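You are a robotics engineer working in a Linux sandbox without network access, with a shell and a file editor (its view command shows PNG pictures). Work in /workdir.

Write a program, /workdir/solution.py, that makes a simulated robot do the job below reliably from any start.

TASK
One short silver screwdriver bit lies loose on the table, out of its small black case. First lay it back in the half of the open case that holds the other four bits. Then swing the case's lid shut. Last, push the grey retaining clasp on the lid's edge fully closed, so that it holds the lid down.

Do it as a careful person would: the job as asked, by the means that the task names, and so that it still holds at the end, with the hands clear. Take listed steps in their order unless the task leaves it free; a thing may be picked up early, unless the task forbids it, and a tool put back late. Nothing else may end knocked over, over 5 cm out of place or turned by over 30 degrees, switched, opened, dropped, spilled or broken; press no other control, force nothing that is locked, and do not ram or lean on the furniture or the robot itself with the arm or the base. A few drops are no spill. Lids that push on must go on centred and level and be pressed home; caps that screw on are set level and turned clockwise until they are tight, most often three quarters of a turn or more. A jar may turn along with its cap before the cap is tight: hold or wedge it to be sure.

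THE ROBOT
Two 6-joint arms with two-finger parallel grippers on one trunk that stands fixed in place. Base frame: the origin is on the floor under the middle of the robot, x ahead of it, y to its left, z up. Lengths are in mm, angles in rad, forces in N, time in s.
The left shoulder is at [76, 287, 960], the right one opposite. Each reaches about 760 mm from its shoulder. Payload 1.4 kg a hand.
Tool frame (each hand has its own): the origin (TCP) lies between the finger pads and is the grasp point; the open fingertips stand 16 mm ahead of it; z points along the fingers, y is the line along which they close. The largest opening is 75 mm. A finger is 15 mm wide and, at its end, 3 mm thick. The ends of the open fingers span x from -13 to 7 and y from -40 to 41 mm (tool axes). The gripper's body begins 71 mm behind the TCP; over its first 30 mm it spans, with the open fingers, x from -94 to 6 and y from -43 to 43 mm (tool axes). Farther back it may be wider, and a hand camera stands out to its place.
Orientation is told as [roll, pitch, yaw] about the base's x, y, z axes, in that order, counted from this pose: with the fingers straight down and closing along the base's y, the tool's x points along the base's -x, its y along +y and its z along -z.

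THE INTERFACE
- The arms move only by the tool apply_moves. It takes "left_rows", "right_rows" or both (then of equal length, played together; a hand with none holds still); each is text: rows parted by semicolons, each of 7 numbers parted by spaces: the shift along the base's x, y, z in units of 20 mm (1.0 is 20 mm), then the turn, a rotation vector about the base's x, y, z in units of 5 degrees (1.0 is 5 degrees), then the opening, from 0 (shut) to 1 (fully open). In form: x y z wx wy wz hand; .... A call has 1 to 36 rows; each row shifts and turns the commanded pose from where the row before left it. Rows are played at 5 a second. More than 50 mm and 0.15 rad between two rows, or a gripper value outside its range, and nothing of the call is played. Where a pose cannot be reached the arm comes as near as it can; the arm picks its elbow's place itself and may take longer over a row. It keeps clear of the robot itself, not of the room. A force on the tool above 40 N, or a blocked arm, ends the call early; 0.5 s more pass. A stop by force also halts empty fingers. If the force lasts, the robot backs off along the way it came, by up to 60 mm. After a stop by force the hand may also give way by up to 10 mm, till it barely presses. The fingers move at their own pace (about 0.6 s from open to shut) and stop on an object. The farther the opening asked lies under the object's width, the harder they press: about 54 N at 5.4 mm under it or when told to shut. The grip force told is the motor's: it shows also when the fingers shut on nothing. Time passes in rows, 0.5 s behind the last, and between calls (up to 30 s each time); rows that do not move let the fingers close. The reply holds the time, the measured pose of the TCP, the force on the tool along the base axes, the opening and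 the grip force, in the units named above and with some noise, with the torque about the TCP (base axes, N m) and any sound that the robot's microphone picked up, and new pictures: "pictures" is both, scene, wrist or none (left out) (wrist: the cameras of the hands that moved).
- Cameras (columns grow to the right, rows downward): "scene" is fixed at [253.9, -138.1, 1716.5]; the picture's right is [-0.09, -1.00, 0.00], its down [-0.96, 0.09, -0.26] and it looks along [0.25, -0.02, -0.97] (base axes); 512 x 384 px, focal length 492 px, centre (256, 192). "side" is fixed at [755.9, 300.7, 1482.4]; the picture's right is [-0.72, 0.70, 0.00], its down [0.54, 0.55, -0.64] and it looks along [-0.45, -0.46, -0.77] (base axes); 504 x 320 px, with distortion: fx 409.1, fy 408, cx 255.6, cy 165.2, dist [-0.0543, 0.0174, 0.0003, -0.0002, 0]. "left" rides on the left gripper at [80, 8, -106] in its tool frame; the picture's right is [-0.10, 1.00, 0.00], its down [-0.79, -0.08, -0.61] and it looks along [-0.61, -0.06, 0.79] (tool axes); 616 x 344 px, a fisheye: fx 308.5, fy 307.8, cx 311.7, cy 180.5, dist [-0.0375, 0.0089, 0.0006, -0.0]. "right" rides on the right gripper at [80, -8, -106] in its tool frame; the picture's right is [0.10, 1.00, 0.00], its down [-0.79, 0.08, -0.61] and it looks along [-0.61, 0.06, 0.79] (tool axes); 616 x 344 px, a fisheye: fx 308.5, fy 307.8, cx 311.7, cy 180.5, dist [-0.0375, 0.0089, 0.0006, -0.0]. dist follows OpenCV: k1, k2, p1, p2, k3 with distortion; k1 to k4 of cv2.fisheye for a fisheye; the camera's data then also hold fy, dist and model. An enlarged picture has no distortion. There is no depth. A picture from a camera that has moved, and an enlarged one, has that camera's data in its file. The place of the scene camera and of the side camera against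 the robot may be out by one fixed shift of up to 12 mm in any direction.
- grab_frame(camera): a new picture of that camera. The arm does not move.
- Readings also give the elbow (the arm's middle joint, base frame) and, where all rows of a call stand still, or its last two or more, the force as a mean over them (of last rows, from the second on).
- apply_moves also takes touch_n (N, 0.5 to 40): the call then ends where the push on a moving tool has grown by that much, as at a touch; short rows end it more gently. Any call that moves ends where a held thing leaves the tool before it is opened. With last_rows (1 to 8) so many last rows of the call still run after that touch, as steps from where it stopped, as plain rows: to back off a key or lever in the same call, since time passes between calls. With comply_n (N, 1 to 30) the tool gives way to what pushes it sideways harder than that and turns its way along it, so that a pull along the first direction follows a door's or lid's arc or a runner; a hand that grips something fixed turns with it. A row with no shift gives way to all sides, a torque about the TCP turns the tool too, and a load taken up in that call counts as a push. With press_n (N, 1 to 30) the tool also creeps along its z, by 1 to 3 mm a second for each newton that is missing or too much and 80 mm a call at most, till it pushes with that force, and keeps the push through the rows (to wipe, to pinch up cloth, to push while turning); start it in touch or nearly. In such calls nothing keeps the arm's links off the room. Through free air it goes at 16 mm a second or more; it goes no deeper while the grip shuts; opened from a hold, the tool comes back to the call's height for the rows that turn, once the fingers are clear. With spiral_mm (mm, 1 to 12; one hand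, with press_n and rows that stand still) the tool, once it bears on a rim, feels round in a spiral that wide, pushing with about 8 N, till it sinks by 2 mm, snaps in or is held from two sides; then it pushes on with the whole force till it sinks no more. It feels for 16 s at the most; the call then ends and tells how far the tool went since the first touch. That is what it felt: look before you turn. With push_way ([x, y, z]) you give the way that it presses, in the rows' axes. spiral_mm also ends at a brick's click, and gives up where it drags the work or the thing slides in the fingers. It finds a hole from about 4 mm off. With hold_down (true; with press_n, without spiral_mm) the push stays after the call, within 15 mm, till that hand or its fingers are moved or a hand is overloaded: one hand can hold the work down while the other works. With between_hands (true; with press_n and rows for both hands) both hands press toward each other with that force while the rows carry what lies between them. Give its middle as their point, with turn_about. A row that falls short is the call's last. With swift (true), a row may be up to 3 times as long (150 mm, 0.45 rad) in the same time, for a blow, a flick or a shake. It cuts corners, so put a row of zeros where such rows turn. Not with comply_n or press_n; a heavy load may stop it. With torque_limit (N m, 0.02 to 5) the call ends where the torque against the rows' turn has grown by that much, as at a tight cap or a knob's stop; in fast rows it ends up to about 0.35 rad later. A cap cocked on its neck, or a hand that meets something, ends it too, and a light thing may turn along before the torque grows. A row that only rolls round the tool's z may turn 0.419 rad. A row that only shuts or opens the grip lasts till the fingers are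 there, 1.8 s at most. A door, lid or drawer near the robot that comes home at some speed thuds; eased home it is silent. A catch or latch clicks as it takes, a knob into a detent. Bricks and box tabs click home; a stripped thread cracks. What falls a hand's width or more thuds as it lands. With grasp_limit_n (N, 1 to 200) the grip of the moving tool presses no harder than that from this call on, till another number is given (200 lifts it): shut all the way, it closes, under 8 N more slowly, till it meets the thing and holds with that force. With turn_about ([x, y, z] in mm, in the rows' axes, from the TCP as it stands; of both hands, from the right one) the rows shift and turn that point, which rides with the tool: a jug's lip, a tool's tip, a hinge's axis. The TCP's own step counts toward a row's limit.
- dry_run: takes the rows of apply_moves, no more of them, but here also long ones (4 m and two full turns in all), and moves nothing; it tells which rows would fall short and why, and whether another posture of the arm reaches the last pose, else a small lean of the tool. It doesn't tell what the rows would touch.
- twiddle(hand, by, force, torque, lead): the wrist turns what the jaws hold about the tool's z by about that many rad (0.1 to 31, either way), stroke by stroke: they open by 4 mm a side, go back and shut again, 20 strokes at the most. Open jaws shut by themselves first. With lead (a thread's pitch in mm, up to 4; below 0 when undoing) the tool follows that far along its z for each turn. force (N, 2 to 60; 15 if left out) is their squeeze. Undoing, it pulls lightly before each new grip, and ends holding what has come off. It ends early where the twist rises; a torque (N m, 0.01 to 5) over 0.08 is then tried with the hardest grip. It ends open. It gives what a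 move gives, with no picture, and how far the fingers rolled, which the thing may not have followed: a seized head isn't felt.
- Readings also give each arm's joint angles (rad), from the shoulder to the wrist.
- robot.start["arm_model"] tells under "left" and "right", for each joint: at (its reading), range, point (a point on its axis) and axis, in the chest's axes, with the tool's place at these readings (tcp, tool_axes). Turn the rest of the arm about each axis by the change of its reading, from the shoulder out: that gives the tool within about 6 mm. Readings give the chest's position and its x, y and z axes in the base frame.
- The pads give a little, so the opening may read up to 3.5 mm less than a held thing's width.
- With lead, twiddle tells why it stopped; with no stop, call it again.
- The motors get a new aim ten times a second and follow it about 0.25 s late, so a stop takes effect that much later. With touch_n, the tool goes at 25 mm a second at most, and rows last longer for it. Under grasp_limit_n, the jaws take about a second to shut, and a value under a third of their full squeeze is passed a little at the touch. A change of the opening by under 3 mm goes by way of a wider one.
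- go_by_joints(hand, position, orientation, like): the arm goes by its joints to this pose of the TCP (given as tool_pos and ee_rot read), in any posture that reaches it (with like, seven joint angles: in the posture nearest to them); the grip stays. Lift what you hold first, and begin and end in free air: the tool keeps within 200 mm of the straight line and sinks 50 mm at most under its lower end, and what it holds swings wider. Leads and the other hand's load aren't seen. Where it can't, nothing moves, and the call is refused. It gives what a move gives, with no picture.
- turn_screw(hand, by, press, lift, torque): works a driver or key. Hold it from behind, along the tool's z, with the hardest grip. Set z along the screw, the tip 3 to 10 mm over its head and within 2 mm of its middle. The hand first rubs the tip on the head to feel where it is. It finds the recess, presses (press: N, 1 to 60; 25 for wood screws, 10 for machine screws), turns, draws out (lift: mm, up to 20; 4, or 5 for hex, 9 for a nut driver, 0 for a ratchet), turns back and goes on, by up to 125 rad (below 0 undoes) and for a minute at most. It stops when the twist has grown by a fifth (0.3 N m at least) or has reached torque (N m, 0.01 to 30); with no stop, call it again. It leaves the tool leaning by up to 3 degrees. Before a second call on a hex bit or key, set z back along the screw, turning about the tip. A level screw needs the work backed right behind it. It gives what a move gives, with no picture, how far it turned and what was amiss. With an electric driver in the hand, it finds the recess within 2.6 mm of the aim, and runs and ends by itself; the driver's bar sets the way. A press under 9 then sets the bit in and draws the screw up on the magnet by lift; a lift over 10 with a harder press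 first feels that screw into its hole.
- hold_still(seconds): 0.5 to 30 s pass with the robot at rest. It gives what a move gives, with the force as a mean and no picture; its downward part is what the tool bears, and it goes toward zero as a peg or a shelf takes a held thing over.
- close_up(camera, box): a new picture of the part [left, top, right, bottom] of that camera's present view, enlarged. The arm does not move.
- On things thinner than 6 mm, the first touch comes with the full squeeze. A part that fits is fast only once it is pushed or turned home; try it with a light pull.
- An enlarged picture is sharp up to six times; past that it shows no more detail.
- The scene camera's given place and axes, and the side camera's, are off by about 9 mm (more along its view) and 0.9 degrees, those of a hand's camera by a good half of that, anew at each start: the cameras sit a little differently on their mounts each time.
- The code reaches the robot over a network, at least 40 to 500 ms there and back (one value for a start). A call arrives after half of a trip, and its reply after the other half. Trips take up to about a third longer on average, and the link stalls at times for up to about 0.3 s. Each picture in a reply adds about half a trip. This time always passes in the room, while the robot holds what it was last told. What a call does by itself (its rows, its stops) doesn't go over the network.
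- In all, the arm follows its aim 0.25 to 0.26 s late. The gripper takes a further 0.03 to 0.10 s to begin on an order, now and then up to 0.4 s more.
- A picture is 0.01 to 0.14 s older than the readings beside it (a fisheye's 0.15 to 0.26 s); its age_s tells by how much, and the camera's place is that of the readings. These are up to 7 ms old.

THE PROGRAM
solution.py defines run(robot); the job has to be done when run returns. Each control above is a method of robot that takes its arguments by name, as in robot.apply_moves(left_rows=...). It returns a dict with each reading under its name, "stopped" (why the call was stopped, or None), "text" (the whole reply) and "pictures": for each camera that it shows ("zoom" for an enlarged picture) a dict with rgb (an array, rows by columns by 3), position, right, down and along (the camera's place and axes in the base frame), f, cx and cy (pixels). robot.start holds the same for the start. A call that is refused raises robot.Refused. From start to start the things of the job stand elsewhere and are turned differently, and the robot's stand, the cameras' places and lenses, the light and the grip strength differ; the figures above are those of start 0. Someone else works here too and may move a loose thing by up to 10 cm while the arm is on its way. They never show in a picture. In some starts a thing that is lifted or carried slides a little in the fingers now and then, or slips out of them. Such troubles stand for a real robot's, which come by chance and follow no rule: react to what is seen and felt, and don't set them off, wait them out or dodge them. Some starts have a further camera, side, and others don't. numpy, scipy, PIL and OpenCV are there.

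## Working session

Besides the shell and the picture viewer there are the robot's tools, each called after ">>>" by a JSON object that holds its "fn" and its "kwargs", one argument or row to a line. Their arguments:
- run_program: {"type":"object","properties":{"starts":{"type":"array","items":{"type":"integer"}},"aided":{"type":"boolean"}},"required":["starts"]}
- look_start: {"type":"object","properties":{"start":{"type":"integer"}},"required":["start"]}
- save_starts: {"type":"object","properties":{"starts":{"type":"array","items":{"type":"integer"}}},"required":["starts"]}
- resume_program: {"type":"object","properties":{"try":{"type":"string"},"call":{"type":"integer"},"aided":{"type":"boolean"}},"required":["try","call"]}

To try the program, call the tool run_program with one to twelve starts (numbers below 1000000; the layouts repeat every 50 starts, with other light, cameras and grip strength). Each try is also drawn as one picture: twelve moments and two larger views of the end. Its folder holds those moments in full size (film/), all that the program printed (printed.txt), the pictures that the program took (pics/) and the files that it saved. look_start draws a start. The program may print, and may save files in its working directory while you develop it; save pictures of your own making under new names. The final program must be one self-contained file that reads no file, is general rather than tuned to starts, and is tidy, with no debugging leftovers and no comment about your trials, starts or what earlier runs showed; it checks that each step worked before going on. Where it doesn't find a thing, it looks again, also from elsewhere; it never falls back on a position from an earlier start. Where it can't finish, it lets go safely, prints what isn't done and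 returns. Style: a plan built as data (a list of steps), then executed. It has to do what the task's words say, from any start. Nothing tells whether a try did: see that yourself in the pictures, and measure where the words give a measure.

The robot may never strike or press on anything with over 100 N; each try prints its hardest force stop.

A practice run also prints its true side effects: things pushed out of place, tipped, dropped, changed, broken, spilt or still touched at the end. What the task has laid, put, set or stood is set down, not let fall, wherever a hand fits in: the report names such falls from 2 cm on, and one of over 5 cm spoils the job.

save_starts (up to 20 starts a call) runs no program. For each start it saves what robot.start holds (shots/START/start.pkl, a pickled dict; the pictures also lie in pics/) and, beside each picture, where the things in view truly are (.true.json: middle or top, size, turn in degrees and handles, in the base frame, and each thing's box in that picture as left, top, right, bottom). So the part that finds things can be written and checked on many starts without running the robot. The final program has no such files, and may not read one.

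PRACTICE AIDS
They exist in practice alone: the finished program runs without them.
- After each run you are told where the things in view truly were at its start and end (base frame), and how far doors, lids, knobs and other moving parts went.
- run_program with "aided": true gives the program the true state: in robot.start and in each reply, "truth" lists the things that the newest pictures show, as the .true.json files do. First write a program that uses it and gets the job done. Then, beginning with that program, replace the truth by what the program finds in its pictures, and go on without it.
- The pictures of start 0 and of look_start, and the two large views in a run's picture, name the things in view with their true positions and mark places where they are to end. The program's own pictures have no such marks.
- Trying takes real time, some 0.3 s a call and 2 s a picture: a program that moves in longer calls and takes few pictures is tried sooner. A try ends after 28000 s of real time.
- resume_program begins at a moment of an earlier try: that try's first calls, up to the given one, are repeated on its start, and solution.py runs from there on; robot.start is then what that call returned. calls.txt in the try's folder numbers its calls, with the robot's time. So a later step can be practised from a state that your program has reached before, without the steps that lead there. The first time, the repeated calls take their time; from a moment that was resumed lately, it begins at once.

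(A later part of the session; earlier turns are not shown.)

```bash
cd /workdir && cat src/d_job.py
```

```text
# ---------------------------------------------------------------- the job

class Job:
    """What is known of the scene, and the actions that the plan is made of."""

    PARKING = {'left': [(380, 370, 890), (380, 300, 890), (350, 430, 900), (370, 240, 890)],
               'right': [(370, -410, 890), (380, -330, 890), (360, -470, 890), (360, -250, 890)]}
    LOOKOUTS = [('right', (330, -270, 960)), ('right', (330, -80, 960)), ('left', (330, 120, 960))]
    STANDING = 112              # the angle at about which the hinge's friction can hold the lid

    def __init__(self, robot):
        self.robot = robot
        self.arms = {side: Arm(robot, side) for side in ('left', 'right')}
        self.fixed = {name: View(robot.start['pictures'][name])
                      for name in ('scene', 'side') if name in robot.start['pictures']}
        self.case = None            # as the last wide look showed it
        self.case_seen = False      # whether the last search for it found it
        self.bias = np.zeros(3)     # from there to where the hands find it
        self.first_top = None       # the open case from above, before anything was moved
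        self.slot = None            # x of the empty slot
        self.shaft = None           # a shaft that has since appeared in or by the case, in the case frame
        self.bit = None             # the loose bit: origin in its middle, x toward its dark tip
        self.picker = None          # the arm that carries it
        self.pitch = self.lay_rot = None
        self.taken_at = None        # the pose in which that arm took it, for as long as it is held
        self.overhang = 0.0         # of the held bit's middle, from the fingers toward the hand's camera
        self.tipward = 1            # 1 if its dark tip points toward that camera, else -1
        self.latched = False

    # ---- looking from afar

    def look(self, camera, points=None):
        if camera in self.arms:
            return self.arms[camera].look(points)
        if points is None:
            view = View(self.robot.grab_frame(camera=camera)['pictures'][camera])
        else:
            view = View(enlarge(self.robot, camera, self.fixed[camera], points))
        for arm in self.arms.values():
            view.hide(hand_solids(arm.opening) + [CAMERA_STALK], arm.pose, 22)
        return view

    def survey(self, finds):
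        """Try one camera after another: the fixed ones, then the hands' from above the table."""
        if any(map(finds, self.fixed)):
            return True
        for side, point in self.LOOKOUTS:
            self.arms[side].move(tip_at(point, facing(0)))
            found = finds(side) or finds('scene')
            self.park(self.arms[side])
            if found:
                return True
        return False

    def find_case(self):
        self.case_seen = False
        self.case_seen = self.survey(self.shows_case)
        if not self.case_seen:
            raise Trouble('the case was not found')

    def shows_case(self, camera):
        """Look for the case where it last was, and then all over the table."""
        if self.case and self.examine_case(camera, self.case.frame, 0.78):
            return True
        shapes = [(102, 11, range(0, 360, 10))]         # far edge, height, yaws to try
        if self.case:
            shapes.append((35, 22, heading(self.case.frame[:3, 0]) + np.arange(-60, 61, 10)))
        view = self.look(camera)
        guesses = [(*search(view, pose(at=(480, 0, TABLE_Z + height)), 330, 3, yaws, rate_case(far)), height)
                   for far, height, yaws in shapes]
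        print('  case', camera, [round(float(g[0]), 2) for g in guesses])  #dbg
        return any(score > 0.3 and self.examine_case(camera, shifted(frame, -height * Z), 0.6)
                   for score, frame, height in sorted(guesses, key=lambda guess: -guess[0]))

    def examine_case(self, camera, frame, least_score):
        """Whether an enlarged picture shows the case about here; if so, note its state."""
        view = self.look(camera, apply(frame, prism(-85, 85, -85, 150, 0, 45)))
        states = [(0, 0), (180, 0), (180, 85), (self.STANDING, 0)] if self.case else [(0, 0)]
        fit = best_fit(view, [Fit(frame, *state) for state in states])
        print('  fit %.2f %d lid %d clasp %.0f' % (fit.score, fit.count, fit.lid, fit.clasp), fit.frame[:3, 3], 'yaw %.0f' % heading(fit.frame[:3, 0]))  #dbg
        if fit.score < least_score or abs(fit.frame[2, 3] - TABLE_Z) > 50:
            return False
        self.case = Fit(pose(spin(Z, heading(fit.frame[:3, 0])), on_table(view, fit.frame[:3, 3])), fit.lid, fit.clasp)
        for arm in self.arms.values():
            arm.case = Fit(shifted(self.case.frame, self.bias), fit.lid, fit.clasp)
        if fit.lid < 20:
            top = top_view(view, fit.frame)
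            if self.first_top is None:
                self.first_top, self.slot = top, emptiest_slot(top)
            self.shaft = new_shaft(self.first_top, top)
        return True

    def shows_bit(self, camera):
        plane = pose(at=(440, -100, TABLE_Z + BIT_RADIUS))
        score, bit = search(self.look(camera), plane, 380, 1.5, range(0, 360, 10), rate_bit)
        print('  bit', camera, '%.2f' % score, bit[:3, 3], heading(bit[:3, 0]))  #dbg
        self.bit = shifted(bit, self.bias * (camera == 'scene'))
        return score > 0.3

    def bit_is_astray(self):
        """Whether the bit has come to lie on the case or hard by it."""
        return self.shaft is not None and abs(self.shaft[0, 3]) < 72 and -56 < self.shaft[1, 3] < 132

    def find_bit(self):
        if self.bit_is_astray():
            self.bit = self.arms['right'].case.frame @ self.shaft
        elif not self.survey(self.shows_bit):
            raise Trouble('the loose bit was not found')

    # ---- looking from close by

    def see_case(self, arm, margin=0, lids=None):
        """Fit the case in this hand's picture; with `lids`, from each of these guesses at the lid's angle."""
        guesses = [Fit(arm.case.frame, lid, arm.case.clasp) for lid in lids or [arm.case.lid]]
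        corners = np.concatenate([solid for guess in guesses for solid in guess.solids()])
        low, high = corners.min(0) - 20 - margin, corners.max(0) + 20 + margin
        view = arm.look(apply(arm.case.frame, prism(low[0], high[0], low[1], high[1], 0, high[2] - margin)))
        for other in self.arms.values():
            if other is not arm and np.linalg.norm(other.tip - arm.tip) < 200:
                view.hide(hand_solids(other.opening), arm.case.frame @ inverse(other.case.frame) @ other.pose, 6)
        fit = best_fit(view, guesses)
        print('  %s sees %.2f %d lid %.0f clasp %.0f tip' % (arm.side, fit.score, fit.count, fit.lid, fit.clasp), apply(inverse(fit.frame), arm.tip), 'skew', np.degrees(rotvec_of(arm.case.frame[:3, :3] @ fit.frame[:3, :3].T @ arm.skew)))  #dbg
        if fit.score < 0.5 or fit.count < 50:
            raise Trouble(f'the {arm.side} hand does not see the case where it should be')
        arm.adopt(fit)
        bias = (arm.case.frame[:3, 3] - self.case.frame[:3, 3]) * (1, 1, 0)
        if np.linalg.norm(bias) < 50:
            self.bias = bias

    def approach(self, arm, point, rot, opening=0):
        """Come to a place well clear of the case, and find the case from there."""
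        for margin in (35, 15, 15, 15):
            arm.move(arm.at_case(point, rot, opening))
            self.see_case(arm, margin)
            if arm.miss(arm.at_case(point, rot, opening)) < 12:
                return
        raise Trouble(f'the {arm.side} hand does not get a steady view of the case')

    def aim(self, arm, point, rot, within, opening=0, step=20):
        """Bring the hand to a point of the case, looking till it is there."""
        for _ in range(5):
            arm.settle(arm.at_case(point, rot, opening), step=step)
            self.see_case(arm)
            miss = arm.miss(arm.at_case(point, rot, opening))
            if miss < within:
                return
        if miss > 2 * within:
            raise Trouble(f'the {arm.side} hand does not come to rest at its place')

    def see_bit(self, floor, reach):
        """Find the bit within `reach` of where it was. `floor` is the table's height as this arm reads it."""
        plane = pose(self.bit[:3, :3], (*self.bit[:2, 3], floor + 5))
        half = max(reach + 10, 48)
        view = self.picker.look(apply(plane, prism(-half, half, -half, half, 0, 0)))
        if reach > 25:
            score, plane = search(view, plane, reach, 1, range(0, 360, 8), rate_bit)
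            print('  hand finds bit %.2f' % score)  #dbg
            if score < 0.3:
                raise Trouble('the hand does not see the bit where it should be')
        score, plane = search(view, plane, min(reach, 18), 0.5, np.arange(-12, 13, 1.5), rate_bar)
        middle, clearness = shaft_middle(view, plane)
        print('  hand sees bit %.2f' % score, apply(inverse(self.picker.pose), plane[:3, 3]), '%.1f shaft %.1f (%.2f)' % (heading(plane[:3, 0]), middle, clearness))  #dbg
        if score < 0.28:
            raise Trouble('the hand has lost sight of the bit')
        if clearness > 0.15 and abs(middle + SHAFT_TO_MIDDLE) < 8:
            plane = plane @ pose(at=(middle + SHAFT_TO_MIDDLE) * X)
        self.bit = shifted(plane, (BIT_RADIUS - 5) * Z)

    def check_hold(self):
        print('  hold', self.picker.opening)  #dbg
        if not 3 < self.picker.opening < 8:
            raise Trouble('the bit is not between the fingers')

    def see_held_bit(self, over_table=False):
        """Measure how far the bit overhangs the fingers. Its dark tip shows only over the table."""
        self.check_hold()
        level = self.picker.pose[:3, :3] @ rolled(0, self.pitch, 0).T @ spin(Z, 180)
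        line = pose(level, self.picker.tip + level[:, 2] * (2 * BIT_RADIUS - 5 * np.sin(np.radians(self.pitch))))
        view = self.picker.look(apply(line, prism(-45, 45, -25, 25, 0, 0)))
        middle, clearness = shaft_middle(view, line)
        beyond = view.redraw(view.warm, line, middle + np.arange(21, 30), [-0.5, 0, 0.5]).mean()
        print('  held: prior %.1f %d shaft %.1f (%.2f) beyond %.2f' % (self.overhang, self.tipward, middle, clearness, beyond))  #dbg
        if clearness > 0.15:
            if over_table:
                self.tipward = 1 if beyond < 0.5 else -1
            self.overhang = middle + SHAFT_TO_MIDDLE * self.tipward

    # ---- getting ready

    def park(self, arm):
        """Draw the fingers back the way they point, and take the hand up and out of the cameras' way."""
        parked = tip_at(self.PARKING[arm.side][0], facing(0, 10))
        if arm.miss(parked) > 20:
            if arm.tip[2] < TABLE_Z + 60:
                arm.move(shifted(arm.pose, -30 * arm.pose[:3, 2]), 10)
            arm.rise(70)
            arm.grip = 55
            arm.move(parked)

    def clear_hands(self):
        for arm in self.arms.values():
            self.park(arm)

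    def calibrate_hands(self):
        for arm in self.arms.values():
            for point in self.PARKING[arm.side]:
                if not arm.calibrated:
                    arm.grip = 55
                    arm.move(tip_at(point, facing(0, 10)))
                    arm.calibrate()
            if not arm.calibrated:
                raise Trouble(f'the {arm.side} camera does not show its fingertips')

    def is_ready(self):
        return self.case_seen and all(arm.calibrated for arm in self.arms.values())

    # ---- the bit

    def grasp(self, arm, pitch, rolls=range(0, 31, 5)):
        """The most upright pose in which this arm can take the bit by its shaft, or None."""
        point = apply(self.bit, (0 if self.bit_is_astray() else -4, 0, -BIT_RADIUS))
        yaws = sorted(heading(self.bit[:3, 0]) + np.array([-180, 0, 180]), key=lambda yaw: abs(yaw - arm.handy))[:2]
        for roll, yaw, sign in product(rolls, yaws, (1, -1)):
            target = tip_at(point, rolled(yaw, pitch, sign * roll))
            if arm.reaches(target):
                return target
        return None

    def choose_grasp(self):
        """Choose the arm and the lean of its hand so that it reaches both the bit and the empty slot."""
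        leans = sorted(product((0, 10, 20, 30), range(0, 31, 5), range(0, 36, 5)), key=lambda v: np.dot(v, (1, 2, 1.2)))
        for side in ('right', 'left') if self.bit[1, 3] < 100 else ('left', 'right'):
            arm = self.arms[side]
            takes = lru_cache(lambda pitch, roll: self.grasp(arm, pitch, [roll]) is not None)
            lays = lru_cache(lambda *lean: arm.reaches(arm.at_case((self.slot, 0, 15), rolled(*lean))))
            for (pitch, pick_roll, lay_roll), yaw, sign in product(leans, (90, -90), (1, -1)):
                if takes(pitch, pick_roll) and lays(yaw, pitch, sign * lay_roll):
                    self.picker, self.pitch, self.lay_rot = arm, pitch, rolled(yaw, pitch, sign * lay_roll)
                    print('  plan', side, pitch, pick_roll, sign * lay_roll, yaw)  #dbg
                    return
        raise Trouble('no arm reaches both the bit and the case')

    def visit_slot(self):
        """See with the empty hand where the slot is, so that the bit can be carried there low."""
        self.picker.grip = 20
        self.approach(self.picker, (self.slot, 0, 55), self.lay_rot)

    def over_bit(self, height):
        target = self.grasp(self.picker, self.pitch)
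        if target is None:
            self.choose_grasp_anew()
            target = self.grasp(self.picker, self.pitch)
        return shifted(target, height * Z)

    def choose_grasp_anew(self):
        arm = self.picker
        self.choose_grasp()
        if self.picker is not arm:
            raise Trouble('the bit now lies nearer to the other arm')

    def straddle_on_table(self):
        """Set the open fingers down on the table on both sides of the bit."""
        arm = self.picker
        floor = self.bit[2, 3] = arm.case.frame[2, 3]
        arm.move(self.over_bit(65))
        self.see_bit(floor, 110)
        self.choose_grasp_anew()
        arm.settle(self.over_bit(50), within=3)
        arm.settle(self.over_bit(26), within=2)
        self.see_bit(floor, 18)
        arm.settle(self.over_bit(24))
        for _ in range(4):
            arm.touch_down(floor)
            floor = arm.tip[2] - 0.3 - 5.5 * np.sin(np.radians(self.pitch))
            self.see_bit(floor, 14)
            along, across, _ = apply(inverse(self.bit), arm.tip)
            askew = np.degrees(np.arcsin(arm.pose[:3, 1] @ self.bit[:3, 0]))
            print('  at bit', along, across, askew, 'floor', floor, arm.case.frame[2, 3])  #dbg
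            if -12 < along < 2 and abs(across) < 4 and abs(askew) < 7:
                return
            arm.move(shifted(arm.pose, 12 * Z), 6)
            arm.settle(self.over_bit(12))
        raise Trouble('the fingers did not come to stand round the bit')

    def straddle_on_case(self):
        """Set the nearly shut fingers down on both sides of a bit that lies on the case or hard by it."""
        arm = self.picker
        self.bit = arm.case.frame @ self.shaft
        rot = arm.case.frame[:3, :3].T @ self.over_bit(0)[:3, :3]
        arm.grip = 13
        self.approach(arm, self.shaft[:3, 3] + 55 * Z, rot)
        self.aim(arm, self.shaft[:3, 3] + 24 * Z, rot, 2, step=10)
        self.bit = arm.case.frame @ self.shaft
        arm.touch_down(self.bit[2, 3])

    def pick_bit(self):
        arm = self.picker
        if self.bit_is_astray():
            self.straddle_on_case()
        else:
            self.straddle_on_table()
        self.tipward = np.sign(arm.pose[:3, 0] @ self.bit[:3, 0])
        self.overhang = -apply(inverse(self.bit), arm.tip)[0] * self.tipward
        self.taken_at = arm.pose
        arm.set_grip(0)
        self.check_hold()
        arm.move(shifted(arm.pose, 32 * Z), 5)
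        self.check_hold()

    def over_slot(self, height):
        """The place of the fingertips that has the held bit over the middle of the slot."""
        return self.slot, -self.overhang * np.sign(self.lay_rot[1, 0]), height

    def lay_bit(self):
        arm = self.picker
        arm.move(arm.at_case((np.copysign(90, self.slot), 0, 34), self.lay_rot), 20)
        self.see_held_bit(over_table=True)
        self.see_case(arm)
        arm.settle(arm.at_case(self.over_slot(32), self.lay_rot), within=3)
        self.aim(arm, self.over_slot(24), self.lay_rot, 2.5, step=8)
        self.see_held_bit()
        for _ in range(3):
            overhang = self.overhang
            self.aim(arm, self.over_slot(12.5), self.lay_rot, 2.0, step=4)
            self.see_held_bit()
            if abs(self.overhang - overhang) < 2:
                break
        self.release(11)

    def release(self, opening):
        self.picker.set_grip(opening)
        self.taken_at = None
        self.picker.move(shifted(self.picker.pose, 45 * Z), 6)

    def let_go(self):
        """Put a bit that is still held back where it was taken."""
        if self.taken_at is None:
            return
        arm, place = self.picker, apply(self.taken_at, TIP)
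        if arm.opening > 3 and np.linalg.norm(arm.tip - place) > 8:
            arm.move(shifted(arm.pose, max(0, place[2] + 32 - arm.tip[2]) * Z), 6)
            arm.settle(shifted(self.taken_at, 32 * Z), within=3)
            arm.settle(shifted(self.taken_at, 2 * Z), step=5)
        self.release(max(13, arm.opening + 6))

    def bit_is_in(self):
        """Whether the new shaft lies along the ribs, in the empty slot or in a compartment at the side."""
        if self.shaft is None:
            return False
        x, y = self.shaft[:2, 3]
        return abs(self.shaft[0, 0]) < 0.25 and abs(y) < 15 and (abs(x - self.slot) < 7 or 37 < abs(x) < 50)

    # ---- the lid

    def sides(self):
        """The arm on the hinge's side of the case, and the one on the catch's side."""
        return [self.arms[side] for side in ('left', 'right')[::1 if self.case.frame[1, 1] > 0 else -1]]

    def slant(self, arm, toward, lean, points, opening=0):
        """An orientation, leaning about toward this heading of the case, that reaches these points of it."""
        for swing, side in product((0, 5, -5, 10, -10, 15, -15, 20, -20, 25, -25, 30, -30), (90, -90)):
            rot = facing(toward + swing + side, lean, toward + swing)
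            if all(arm.reaches(arm.at_case(point, rot, opening)) for point in points):
                print('  slant', arm.side, swing)  #dbg
                return rot
        raise Trouble(f'the {arm.side} arm cannot reach round the case')

    def swing_lid(self):
        """One hand lifts the lid by the clasp and tips it onto the other, which lowers it."""
        lifter, catcher = self.sides()
        lowering = [apply(lid_frame(angle), (20, 114, 17)) for angle in np.arange(140, 173, 3)]
        landing = np.linspace((20, -44, 27), (20, -48, 5), 32)
        rot = self.slant(catcher, 90, 50, [lowering[0], landing[-1]])
        catcher.grip = 0
        self.approach(catcher, lowering[0] + (0, -20, 5), rot)
        self.aim(catcher, lowering[0], rot, 3)
        self.tip_lid(lifter, catcher)
        catcher.follow([catcher.at_case(point, rot) for point in lowering])
        catcher.follow([catcher.at_case(point, rot) for point in landing])
        catcher.move(catcher.at_case((20, -70, 14), rot), 3)
        tr(self.robot, 'lowered')  #dbg

    def tip_lid(self, arm, catcher):
        """Raise the lid with the lower finger behind the clasp, in stages, till it leans on the catcher."""
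        def behind_clasp(angle):
            return apply(clasp_frame(angle, np.clip(arm.case.clasp, 0, 30)), (-23, 112 + angle / 64, 11))

        rot = self.slant(arm, -90, 50, [behind_clasp(angle) for angle in range(0, 136, 15)], 40)
        arm.grip = 40
        self.approach(arm, (-23, 140, 50), rot, 40)
        angle = max(0, arm.case.lid - 25)
        self.aim(arm, behind_clasp(angle) if angle else (-23, 135, 9), rot, 2.5, 40)
        if not angle:
            arm.move(arm.at_case((-23, 112, 8), rot, 40), 6)
        for stage in (50, 85, 108, 128, 135):
            if stage <= angle:
                continue
            angles = np.linspace(angle, stage, int((stage - angle) / (4.5 if stage < 100 else 2.5)) + 2)[1:]
            arm.follow([arm.at_case(behind_clasp(angle), rot, 40) for angle in angles])
            tr(self.robot, 'stage %d' % stage)  #dbg
            angle = stage
            if stage >= 128 and self.lid_angle(catcher, (112, 124, 136)) > 126:
                return
            self.lid_angle(arm, (stage - 3,))
        raise Trouble('the lid did not tip over')

    def lid_angle(self, arm, guesses):
        """The lid's angle as this hand sees it, or NaN where its picture does not tell."""
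        try:
            self.see_case(arm, lids=guesses)
        except Trouble:
            return np.nan
        return arm.case.lid

    def lid_is_down(self):
        return self.case.lid > 160

    # ---- the clasp

    def hold_lid(self):
        arm = self.sides()[0]
        arm.grip = 0
        rot = self.slant(arm, -90, 45, [(5, 10, 35), (5, 30, 70)])
        self.approach(arm, (5, 30, 70), rot)
        arm.settle(arm.at_case((5, 10, 46), rot), 3)
        arm.touch_down(arm.case.frame[2, 3] + 35)

    def push_clasp(self):
        """The shut fingertips swing the clasp down and in, beside the catch, till it clicks."""
        arm = self.sides()[1]
        arm.grip = 0
        rot = self.slant(arm, 90, 45, [(22, -30, 5), (10, -75, 55)])
        self.approach(arm, (10, -75, 55), rot)
        self.aim(arm, (22, -49, 29), rot, 2.5)
        arm.heard = ''
        arc = [apply(clasp_frame(180, angle), (22, 118, 13.5)) for angle in range(0, 91, 10)]
        arm.follow([arm.at_case(point, rot) for point in arc], pressing=True)
        for y in (-33, -30, -27, -24):
            if 'click' not in arm.heard:
                tr(self.robot, 'no click yet %s' % apply(inverse(arm.case.frame), arm.tip))  #dbg
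                arm.move(arm.at_case((22, y, 8), rot), 2, pressing=True)
        self.latched = 'click' in arm.heard
        arm.move(arm.at_case((22, -60, 14), rot), 8)
        arm.move(arm.at_case((10, -75, 45), rot))
        arm.case.clasp = 85
        self.see_case(arm)
        tr(self.robot, 'pushed')  #dbg
        self.latched |= arm.case.clasp > 86

    def clasp_is_closed(self):
        return self.latched and self.case.clasp > 60


Step = namedtuple('Step', 'goal actions done tries')

PLAN = [
    Step('find the case', [Job.calibrate_hands], Job.is_ready, 4),
    Step('lay the bit in the case',
         [Job.find_bit, Job.choose_grasp, Job.visit_slot, Job.pick_bit, Job.lay_bit], Job.bit_is_in, 7),
    Step('swing the lid shut', [Job.swing_lid], Job.lid_is_down, 4),
    Step('push the clasp closed', [Job.hold_lid, Job.push_clasp], Job.clasp_is_closed, 4),
]
REVIEW = [Job.let_go, Job.clear_hands, Job.find_case]       # follows every try of a step


def attempt(job, goal, actions):
    """Do these actions in turn; tells whether all of them went through."""
    try:
        for action in actions:
            action(job)
    except (Trouble, job.robot.Refused) as trouble:
        print(f'{goal}: {trouble}')
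        return False
    return True


def run(robot):
    job, tries = Job(robot), Counter()
    while True:
        number = next((n for n, step in enumerate(PLAN) if not step.done(job)), None)
        if number is None:
            print('Done: the bit is in the case, the lid is shut and the clasp is closed.')
            return
        step = PLAN[number]
        if tries[number] == step.tries:
            print('Not done:', '; '.join(step.goal for step in PLAN[number:]))
            return
        tries[number] += 1
        print('STEP', step.goal)  #dbg
        attempt(job, step.goal, step.actions)
        if not any(attempt(job, step.goal, REVIEW) for _ in range(2)):
            job.case_seen = False
```

```bash
cd /workdir && cat dev/wrap.py && cat dev/ld.py && ls runs | tail -30 && ls dev
```

```text
import pickle,builtins,io
np.set_printoptions(precision=1,suppress=True,linewidth=200)
_out=io.StringIO(); _fits=[]
def print(*a,**k):
    builtins.print(*a,file=_out,**k)
    t=str(a[0])
    if not t.startswith((' ','STEP')): builtins.print(*a,**k)
_best_fit=best_fit
def best_fit(view,guesses):
    f=_best_fit(view,guesses); _fits.append((_spy.n,view.place,np.packbits(view.free>.5),guesses[0].__dict__.copy(),[(g.lid,g.clasp) for g in guesses],f.__dict__.copy())); return f
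class Spy:
    def __init__(s,r): s._r=r; s.start=r.start; s.Refused=r.Refused; s.log=[('start',{},r.start)]; s.last=r.start; s.n=0
    def __getattr__(s,n):
        def f(**k):
            r=getattr(s._r,n)(**k); s.n+=1; s.log.append((n,k,r)); s.last=r
            ex=[x[:130] for x in r['text'].split('\n') if ('heard' in x or 'short' in x)]
            if r['stopped'] or ex: print('   !' if not r['stopped'] and ex==['heard: click'] else '!',s.n,r['stopped'],ex)
            return r
        return f
    def save(s):
        pickle.dump(s.log,open('log.pkl','wb')); pickle.dump(_fits,open('fits.pkl','wb')); open('dbg.txt','w').write(_out.getvalue())
def truth(r):
    T={t['name']+('_top' if 'top' in t else ''):t for t in r.get('truth',[])}
    return T
experiment=run
def run(robot):
    global _spy
    _spy=s=Spy(robot)
    try: experiment(s)
    finally: s.save()
def tr(robot,tag=''):
    if 'truth' not in robot.start: return
    T=truth(robot.grab_frame(camera='side')) if 'side' in robot.start['pictures'] else {}
    if 'bit case lid' not in T: T=truth(robot.grab_frame(camera='scene'))
    g=lambda n,k:T.get(n,{}).get(k)
    print('  TRUE',tag,'lid',g('bit case lid','now'),'clasp',g('bit case clasp','now'),'case',g('bit case_top','top'),g('bit case_top','yaw'),g('bit case','tilt'))
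import pickle,glob,sys
for f in sorted(glob.glob('/workdir/src/[a-y]_*.py')): exec(open(f).read())
np.set_printoptions(precision=1,suppress=True,linewidth=200)
class Fake:
    def __init__(s,st): s.start=st
def load(run): return pickle.load(open(glob.glob(f'/workdir/runs/{run}*/log.pkl')[0],'rb'))
def overlay(v,f,sc=1.0,txt=''):
    im=(255*(v.rgb[:,:,::-1]/255)**.65).astype('uint8').copy(); im[v.free<.5]=(im[v.free<.5]*[1.25,.9,.9]).clip(0,255)
    im=cv2.resize(im,None,fx=sc,fy=sc)
    if f is not None:
        spots,edges,out,found,off=find_edges(v,f.solids(),f.frame,3); at=edges-off[:,None]*out
        for p,a,o in zip(at,found,off): cv2.circle(im,tuple(np.round((p+.5)*sc-.5).astype(int)),1,(0,255,0) if a and abs(o)<1.2 else (0,255,255) if a else (0,0,255),-1)
        txt+=' %.2f %d lid %.0f cl %.0f'%(f.score,f.count,f.lid,f.clasp)
    cv2.putText(im,txt,(4,16),0,.5,(255,0,0),2); return im
def sheet(ims,cols=3):
    H=max(x.shape[0] for x in ims); W=max(x.shape[1] for x in ims); a=[np.pad(x,((0,H-x.shape[0]),(0,W-x.shape[1]),(0,0))) for x in ims]
    while len(a)%cols: a.append(a[0]*0)
    cv2.imwrite('/workdir/m.png',np.vstack([np.hstack(a[i:i+cols]) for i in range(0,len(a),cols)]))
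def fits(run):
    d=glob.glob(f'/workdir/runs/{run}')[0]; log=pickle.load(open(d+'/log.pkl','rb'))
    for n,place,free,guess,o,f in pickle.load(open(d+'/fits.pkl','rb')):
        pic=list(log[n][2]['pictures'].values())[0]; v=View(pic,place); v.free=np.unpackbits(free)[:v.free.size].reshape(v.free.shape).astype(np.float32)
        yield n,log[n][1]['camera'],v,Fit(**guess),o,Fit(**f)
def replay(run):
    """yields n,name,args,reply,arms with mounts/case fits as in the run"""
    d=glob.glob(f'/workdir/runs/{run}')[0]; log=pickle.load(open(d+'/log.pkl','rb'))
    F={x[0]:x for x in pickle.load(open(d+'/fits.pkl','rb'))}
    arms={s:Arm(Fake(log[0][2]),s) for s in ('left','right')}
    for n,(name,a,r) in enumerate(log):
        if name=='apply_moves':
            for s in arms:
                if s+'_rows' in a: arms[s].read(r)
        if n in F and a.get('camera') in arms:
            A=arms[a['camera']]; A.mount=inverse(A.pose)@F[n][1]; A.case=Fit(**F[n][5])
        yield n,name,a,r,arms,log
def hview(arm,r):
    v=View(list(r['pictures'].values())[0],arm.pose@arm.mount); v.hide(hand_solids(arm.opening),arm.pose,2.5); return v
def tval(r,name,key='now'):
    return ([t.get(key) for t in r.get('truth',[]) if t['name']==name and key in t]+[np.nan])[0]
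def replay2(run):
    """for runs >= 019: yields n, arm, view, guesses, recorded fit; caller adopts"""
    d=glob.glob(f'/workdir/runs/{run}')[0]; log=pickle.load(open(d+'/log.pkl','rb'))
    F={x[0]:x for x in pickle.load(open(d+'/fits.pkl','rb'))}
    arms={s:Arm(Fake(log[0][2]),s) for s in ('left','right')}
    for n,(name,a,r) in enumerate(log):
        if name=='apply_moves':
            for s in arms:
                if s+'_rows' in a: arms[s].read(r)
        if name=='close_up' and a['camera'] in arms:
            A=arms[a['camera']]
            if not A.calibrated: A.robot.close_up=lambda **k:r; A.calibrate()
            elif n in F:
                _,place,free,g,states,f=F[n]; v=View(r['pictures']['zoom'],A.pose@A.mount); v.free=np.unpackbits(free)[:v.free.size].reshape(v.free.shape).astype(np.float32)
                A.case=Fit(**g)
                yield n,A,v,[Fit(g['frame'],*s) for s in states],Fit(**f)
016_start49
016_start8
017_start8
018_start102
018_start103
018_start105
018_start109
018_start110
018_start111
018_start112
018_start113
018_start114
018_start115
019_start102
019_start109
019_start110
019_start111
019_start113
020_start120
020_start121
020_start122
020_start123
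020_start124
020_start125
020_start126
020_start127
020_start128
020_start129
020_start130
020_start131
ba.py
ba2.py
e1.py
e2.py
e20.py
e3.py
e4.py
e5.py
e6.py
e7.py
ld.py
lib0.py
mo.py
poses.pkl
t1.py
t10.py
t11.py
t12.py
t13.py
t14.py
t15.py
t16.py
t17.py
t18.py
t2.py
t20.py
t21.py
t22.py
t23.py
t24.py
t25.py
t26.py
t27.py
t28.py
t3.py
t30.py
t31.py
t32.py
t33.py
t4.py
t5.py
t6.py
t7.py
t8.py
t9.py
vis0.py
wrap.py
```

```bash
cd /workdir && cat runs/020_start121/dbg.txt | head -220; cat dev/t33.py
```

```text
STEP find the case
  case scene [0.67]
  fit 1.00 266 lid 0 clasp -1 [442.6  55.5 788.5] yaw -0
  new shaft 0.15 None
STEP lay the bit in the case
  bit scene 0.69 [343.   18.4 803.2] 100.0
  plan right 10 0 -5 90
  right sees 0.94 192 lid 0 clasp 1 tip [-39.7  11.7  53.3] skew [ 0.5 -0.7  4. ]
  right sees 0.98 175 lid 0 clasp 0 tip [-30.5   1.5  53.7] skew [ 0.4 -0.6  4.2]
  hand finds bit 0.98
  hand sees bit 0.79 [73.6 31.4 59. ] 93.5 shaft -6.6 (0.95)
  plan right 10 0 -5 90
  hand sees bit 0.60 [-0.5 -2.5 36.1] 96.5 shaft -6.5 (0.63)
    touch [327.  -58.2 813.2] [0.  0.1 1.5]
    touch [327.8 -57.8 802.1] [0.9 0.5 2. ]
    touch [327.4 -57.5 800.7] [1.6 1.7 8.5]
    touch [327.5 -57.6 800.7] [1.5 1.7 8.9]
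  hand sees bit 0.51 [-3.2  1.3 12.8] 95.0 shaft -6.8 (0.54)
  at bit -3.823417303761616 -1.361280402197167 -1.5908369184897002 floor 799.4567099325736 800.8416887007382
  hold 5.7
  hold 6.1
  hold 5.5
  held: prior -3.8 -1 shaft 6.0 (0.39) beyond 0.89
  right sees 0.84 166 lid 0 clasp 0 tip [-87.4  -1.4  32.2] skew [ 0.1 -1.4  3.6]
  right sees 0.99 130 lid 0 clasp 0 tip [-28.2  -1.8  23.5] skew [ 0.2 -0.7  3.9]
  hold 5.5
  held: prior -2.0 -1 shaft 6.0 (0.41) beyond 0.10
  right sees 1.00 125 lid 0 clasp 0 tip [-27.4  -0.5  14.6] skew [ 0.3 -0.7  3.9]
  right sees 1.00 122 lid 0 clasp 0 tip [-30.2  -1.9   9.9] skew [ 0.3 -0.8  3.8]
  right sees 0.98 120 lid 0 clasp 0 tip [-28.7  -1.9  10.6] skew [ 0.3 -0.7  4.4]
  right sees 0.99 124 lid 0 clasp 0 tip [-30.5  -1.1  12.3] skew [ 0.3 -0.8  4.2]
  hold 5.5
  held: prior -2.0 -1 shaft 6.1 (0.40) beyond 0.11
! 68 stopped in row 7 (right hand): the held thing left the tool; the commanded pose is now the measured one []
lay the bit in the case: the right arm was stopped: stopped in row 7 (right hand): the held thing left the tool; the commanded pose is now the measured one
  fit 1.00 264 lid 0 clasp -1 [443.6  53.6 788.6] yaw 1
  new shaft 0.46 (array([-32.,  -8.]), 87)
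STEP swing the lid shut
  slant right 0
  right sees 0.98 195 lid 0 clasp 0 tip [ 14.1 -51.9  71.1] skew [ 0.9 -4.1  3. ]
  right sees 0.86 180 lid 0 clasp -0 tip [ 19.8 -25.4  69.9] skew [ 1.1 -4.1  2.8]
  slant left 0
  left sees 0.87 177 lid 0 clasp 2 tip [-26.7 125.9  62.8] skew [ 0.8 -1.1 -0.3]
  left sees 0.88 188 lid 0 clasp 5 tip [-22.5 119.4  23.3] skew [ 1.  -1.4 -0.4]
  left sees 0.88 190 lid 0 clasp 5 tip [-21.5 122.5  26.3] skew [ 0.9 -1.4 -0.4]
  left sees 0.87 186 lid 0 clasp 5 tip [-22.9 122.6  23.7] skew [ 0.9 -1.5 -0.3]
  left sees 0.77 126 lid 47 clasp 5 tip [-22.   81.   90.6] skew [ 0.5 -1.5 -0.6]
  left sees 0.64 126 lid 83 clasp 6 tip [-22.5  33.4 112.7] skew [ 0.7 -1.4 -0.4]
  left sees 0.98 191 lid 103 clasp 6 tip [-19.8   3.6 115.8] skew [-0.3 -1.5 -0.6]
  right sees 0.92 185 lid 137 clasp -0 tip [ 19.2 -24.2  68.7] skew [ 1.2 -4.   2.6]
! 105 None ['heard: thud']
  fit 0.85 159 lid 173 clasp 18 [443.8  53.2 781.6] yaw 2
STEP push the clasp closed
  slant left 0
  left sees 0.72 119 lid 178 clasp 18 tip [10.4 33.2 67.7] skew [-0.2 -1.5  0.1]
    touch [455.8  56.8 840.7] [0.4 0.4 1. ]
    touch [457.2  55.  839.1] [-2.7  1.   4.2]
    touch [455.6  53.5 839.1] [0.4 0.5 4.5]
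  slant right 0
  right sees 0.96 146 lid 180 clasp -3 tip [ 10.3 -76.9  52.3] skew [ 1.2 -4.   2.7]
  right sees 0.94 130 lid 180 clasp -3 tip [ 22.9 -49.4  29.6] skew [ 1.3 -3.9  2.4]
   ! 122 None ['heard: click']
  right sees 0.79 113 lid 180 clasp 86 tip [  7.  -72.6  42.8] skew [ 1.2 -3.9  2.8]
  fit 0.72 79 lid 180 clasp 85 [447.1  51.3 773.8] yaw 2
  case scene [0.34, 0.68]
  fit 0.57 109 lid 173 clasp 0 [443.9  52.5 780.9] yaw 2
  fit 0.48 54 lid 178 clasp 5 [430.8 100.8 917.5] yaw -88
  fit 1.00 133 lid 180 clasp 85 [453.4  49.9 807.8] yaw 3
Done: the bit is in the case, the lid is shut and the clasp is closed.
exec(open('dev/ld.py').read())
def track(run,side='right'):
    log=load(run); A=Arm(Fake(log[0][2]),side); cmd=A.pose.copy(); out=[]; qc=A.joints
    for n,(name,a,r) in enumerate(log):
        if name=='apply_moves' and side+'_rows' in a:
            q0=A.joints; qc0=qc; rows=np.array([x.split() for x in a[side+'_rows'].split(';')],float)
            for row in rows: cmd=moved(cmd,np.r_[row[:3]*20,np.radians(row[3:6]*5)])
            A.read(r)
            if r['stopped']: cmd=A.pose.copy()
            qc=A.solve(cmd,A.joints)[0]
            out.append((n,len(rows),q0,A.joints,qc0,qc,A.tip))
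    return out
if __name__=='__main__':
  for n,k,q0,q,qc0,qc,tip in track(sys.argv[1]):
    if int(sys.argv[2])<=n<=int(sys.argv[3]): print(n,k,'cmd change',(qc-qc0)*1000,'moved',(q-q0)*1000,'lag',(qc-q)*1000,tip)
```

```bash
cd /workdir && python3 dev/t33.py 020_start121 20 70 | cut -c1-220
```

```text
20 4 cmd change [  0.   22.4  27.6 -38.6   0.    0. ] moved [ -0.9  22.2  15.  -32.7  -1.2  -1.4] lag [ 1.2  9.1  4.7 -4.  -0.9 -1.6] [327.  -58.2 813.2]
21 4 cmd change [  0.9  20.4  18.2 -38.5   1.2   1.4] moved [ -0.4  25.2  11.  -34.3   1.    1.4] lag [ 2.4  4.2 11.9 -8.1 -0.7 -1.6] [327.8 -57.8 802.1]
22 4 cmd change [  1.2  21.9  16.8 -38.6   0.2   0. ] moved [ 2.   1.2  4.6 -7.3  1.3  0.2] lag [  1.7  25.   24.1 -39.5  -1.8  -1.8] [327.4 -57.5 800.7]
23 4 cmd change [-0.7  2.4  3.1 -5.1 -1.1 -0.2] moved [-0.5  0.  -0.  -0.2  0.1  1.6] lag [  1.4  27.4  27.3 -44.3  -3.   -3.5] [327.5 -57.6 800.7]
25 3 cmd change [-0. -0. -0.  0.  0. -0.] moved [ 3.  -1.9  3.   4.1 -4.6  0.3] lag [ -1.6  29.3  24.3 -48.4   1.5  -3.8] [324.8 -57.5 800.7]
26 7 cmd change [ -0.  -93.3 -97.  163.3  -0.1   0. ] moved [ -1.6 -49.4 -61.5 107.2   0.5   0.8] lag [ -0.  -14.7 -11.2   7.6   0.9  -4.6] [327.  -56.4 831.5]
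27 6 cmd change [ 135.6  327.2 -497.1  103.5  111.8  252.7] moved [ 130.6  300.9 -495.6  103.5  104.   238.7] lag [  4.9  11.6 -12.6   7.6   8.7   9.3] [362.9  44.9 834. ]
30 4 cmd change [-103.2  201.9 -361.3  169.3  -35.  -111.8] moved [ -96.2  201.8 -362.7  171.9  -19.8  -97.3] lag [ -2.1  11.8 -11.2   4.9  -6.4  -5.1] [422.9  43.4 833.6]
31 2 cmd change [  0.8 -19.9  43.3 -40.6  -9.9  -2. ] moved [  0.7   2.3  29.4 -33.6  -8.9  -2.6] lag [ -2.  -10.4   2.7  -2.   -7.4  -4.4] [421.7  44.9 825. ]
32 1 cmd change [ 0.1 -2.1  2.1 12.  -1.2 -1.5] moved [-2.   1.   2.7  8.7 -8.9 -6. ] lag [  0.  -13.6   2.1   1.2   0.3   0.1] [419.3  43.  823.6]
33 1 cmd change [  5.1  -1.6  -0.  -12.2   6.7  10.1] moved [  4.8  -5.8  10.  -13.1   3.4   8.6] lag [ 0.3 -9.5 -7.9  2.1  3.6  1.6] [418.6  45.3 823.9]
34 1 cmd change [ -6.    1.1 -21.6  12.3   3.1  -8. ] moved [ -5.2   0.7 -18.3  15.   -0.1  -1.9] lag [ -0.4  -9.1 -11.1  -0.6   6.8  -4.5] [421.4  44.3 828.2]
35 1 cmd change [  6.   -0.5  19.4 -12.1   3.4  -1.1] moved [  3.6  -4.4  20.3 -19.4   5.4  -3.2] lag [  1.9  -5.2 -12.    6.7   4.9  -2.5] [420.9  44.8 825.3]
38 3 cmd change [  6.4  -0.6  55.9 -59.3  10.8  19.9] moved [  2.8  -1.1  39.6 -42.5   6.1  12.8] lag [  5.5  -4.6   4.3 -10.    9.5   4.6] [419.9  44.8 816. ]
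39 1 cmd change [ 1.3  0.8  2.8 -1.9  3.  -1. ] moved [ 0.6 -0.   1.8 -3.8  1.   0.7] lag [ 6.3 -3.8  5.2 -8.1 11.5  2.9] [420.1  45.2 815.6]
40 1 cmd change [ 0.8  0.7  0.7  0.   2.  -7. ] moved [ 1.5 -1.6  2.1  0.1  3.6 -3.7] lag [ 5.6 -1.5  3.8 -8.1  9.9 -0.4] [419.9  45.  815.9]
41 1 cmd change [ 0.4 22.   0.3  0.7 -1.1  8. ] moved [ 1.2  6.5  6.4 -5.3  0.4  1.3] lag [ 4.7 14.  -2.3 -2.1  8.4  6.2] [418.5  44.3 811.2]
42 1 cmd change [ -0.9 -23.6 -23.9  13.5  -1.3   0.7] moved [ -0.9  -1.2 -21.9  17.6   0.3  -0.3] lag [ 4.7 -8.3 -4.3 -6.2  6.8  7.2] [420.3  45.4 817.3]
43 1 cmd change [  0.   -1.6  19.3 -12.2  -1.5   1. ] moved [  1.   -1.1   8.4 -14.4   0.6   0.7] lag [ 3.8 -8.9  6.6 -4.1  4.7  7.5] [421.   46.7 815.8]
45 1 cmd change [ 1.4  1.3  2.  14.1 -0.9  1. ] moved [-0.2 -1.7  7.2  7.4 -2.1  5.4] lag [ 5.4 -5.9  1.4  2.7  6.   3.1] [417.9  44.2 814.6]
46 1 cmd change [  0.9  27.3 -22.7 -11.8   1.3  -9. ] moved [  1.3  12.  -21.3  -0.8   2.3  -3.7] lag [ 5.1  9.4  0.  -8.4  5.  -2.2] [421.3  47.8 814.5]
47 1 cmd change [  0.3 -24.2  19.6  -1.4  -1.    0.2] moved [-0.1 -1.4  9.5 -8.  -0.2 -1.1] lag [  5.5 -13.3  10.1  -1.8   4.2  -0.9] [421.   47.4 812.8]
48 1 cmd change [ 0.5 -3.9  6.8 13.1 -0.8  1.3] moved [ 0.1 -0.6  4.9 11.2  0.2 -0.6] lag [  5.9 -16.6  12.    0.1   3.3   1. ] [418.   44.3 811.7]
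49 1 cmd change [  0.3  -2.8   1.8 -12.1  -0.9   6.4] moved [ 1.4  1.5 -3.2  1.6  0.2  1.4] lag [  4.9 -20.9  17.  -13.6   2.1   6.1] [417.7  45.  811.8]
50 1 cmd change [-1.  -4.3  5.  -5.2 -1.2  0.5] moved [-0.7 -2.4  5.3 -7.2 -2.9 -2.1] lag [  4.5 -22.8  16.8 -11.6   3.8   8.7] [418.1  45.6 811.6]
52 1 cmd change [-0.3 -0.9 -0.7 17.5  0.6  1.5] moved [  0.5 -10.2  17.8  -2.8   2.8   5.8] lag [  3.8 -13.5  -1.8   8.7   1.7   4.3] [415.9  43.2 811.8]
53 2 cmd change [ -0.8  28.  -24.8   2.8  -1.6 -10.8] moved [ -0.8   2.3 -19.6   8.4  -0.9  -4.8] lag [ 3.8 12.3 -7.   3.1  1.  -1.7] [418.6  45.4 815.8]
54 1 cmd change [  0.    1.4   1.  -13.1  -1.2   0.4] moved [  1.6  10.6 -11.5  -0.2   1.3  -1.3] lag [ 2.2  3.1  5.5 -9.7 -1.5  0. ] [419.6  47.2 813.8]
55 1 cmd change [ -5.7 -25.3  17.8  -0.8  -1.9   7.6] moved [-6.1 -2.1  9.9 -3.3 -3.5  2.5] lag [  2.7 -20.1  13.4  -7.2   0.    5.1] [419.9  44.2 812.2]
56 1 cmd change [ 6.  -2.7  1.3  1.4  1.  -0.8] moved [5.4 0.2 0.4 0.7 1.9 3.2] lag [  3.2 -23.   14.3  -6.5  -0.9   1.2] [417.9  45.7 812. ]
57 1 cmd change [-0.9 -1.6  0.6  0.6 -0.9 -7.2] moved [ 0.1 -0.8  1.5 -1.2  0.1 -3.8] lag [  2.2 -23.8  13.3  -4.7  -1.9  -2.3] [418.   45.7 812. ]
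59 1 cmd change [  3.6  -7.8  13.7 -10.6   6.4  19.4] moved [ 2.1 -7.7 13.6 -5.9  1.7 13.9] lag [  3.7 -23.9  13.4  -9.4   2.8   3.2] [416.   45.2 812.2]
60 1 cmd change [-0.4 -0.1  1.4 -0.9  0.4 -8. ] moved [ 1.4 -2.7  4.  -4.5  1.7 -4.3] lag [  1.8 -21.3  10.7  -5.8   1.5  -0.5] [416.1  45.8 812.5]
61 1 cmd change [ -5.5   1.7 -21.9  13.   -1.1   8. ] moved [-4.4 -4.5 -3.2  3.2 -0.3  4. ] lag [  0.7 -15.1  -8.    4.    0.7   3.5] [418.   44.8 815.4]
62 1 cmd change [ 6.  26.4  1.  -0.5 -0.9 -8. ] moved [  4.6   6.9 -15.9   8.5   0.3  -2.3] lag [ 2.1  4.4  8.9 -5.  -0.5 -2.2] [417.6  47.5 816.2]
63 1 cmd change [ -6.  -24.   18.6 -11.7  -1.2  -0.1] moved [-4.8 -2.   0.4  0.7 -2.   0.4] lag [  0.9 -17.6  27.2 -17.4   0.2  -2.6] [419.  46. 817.]
64 1 cmd change [ 6.  -0.8 12.3 -7.3  0.8 -0.4] moved [ 4.2 -1.4 15.8 -9.8  0.1 -5.3] lag [  2.7 -17.   23.7 -14.9   0.9   2.2] [416.4  46.1 813.7]
67 3 cmd change [-0.  0. -0.  0.  0.  0.] moved [ 0.6 -1.2 11.6  0.1  1.7  2.3] lag [  2.2 -15.8  12.1 -15.1  -0.7  -0.2] [414.   43.7 811.2]
68 8 cmd change [ -5.   -0.  -97.  111.5  -0.7  -2.2] moved [ -2.9 -15.8 -84.9  96.5  -1.5  -2.3] lag [0. 0. 0. 0. 0. 0.] [416.   44.  839.9]
69 4 cmd change [ -6.4 -48.5 -59.5  92.7  -0.6  -7.4] moved [ -0.6 -29.1 -55.4  91.7   2.4   0.6] lag [ -5.8 -19.4  -4.    0.9  -3.   -7.9] [412.4  39.2 867.2]
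70 17 cmd change [-1131.   -640.8   938.9  -276.4    15.5   447.7] moved [-1131.   -640.    919.7  -265.     14.3   433.6] lag [ -5.8 -20.1  15.2 -10.5  -1.8   6.2] [ 370.4 -410.1  888.9]
```

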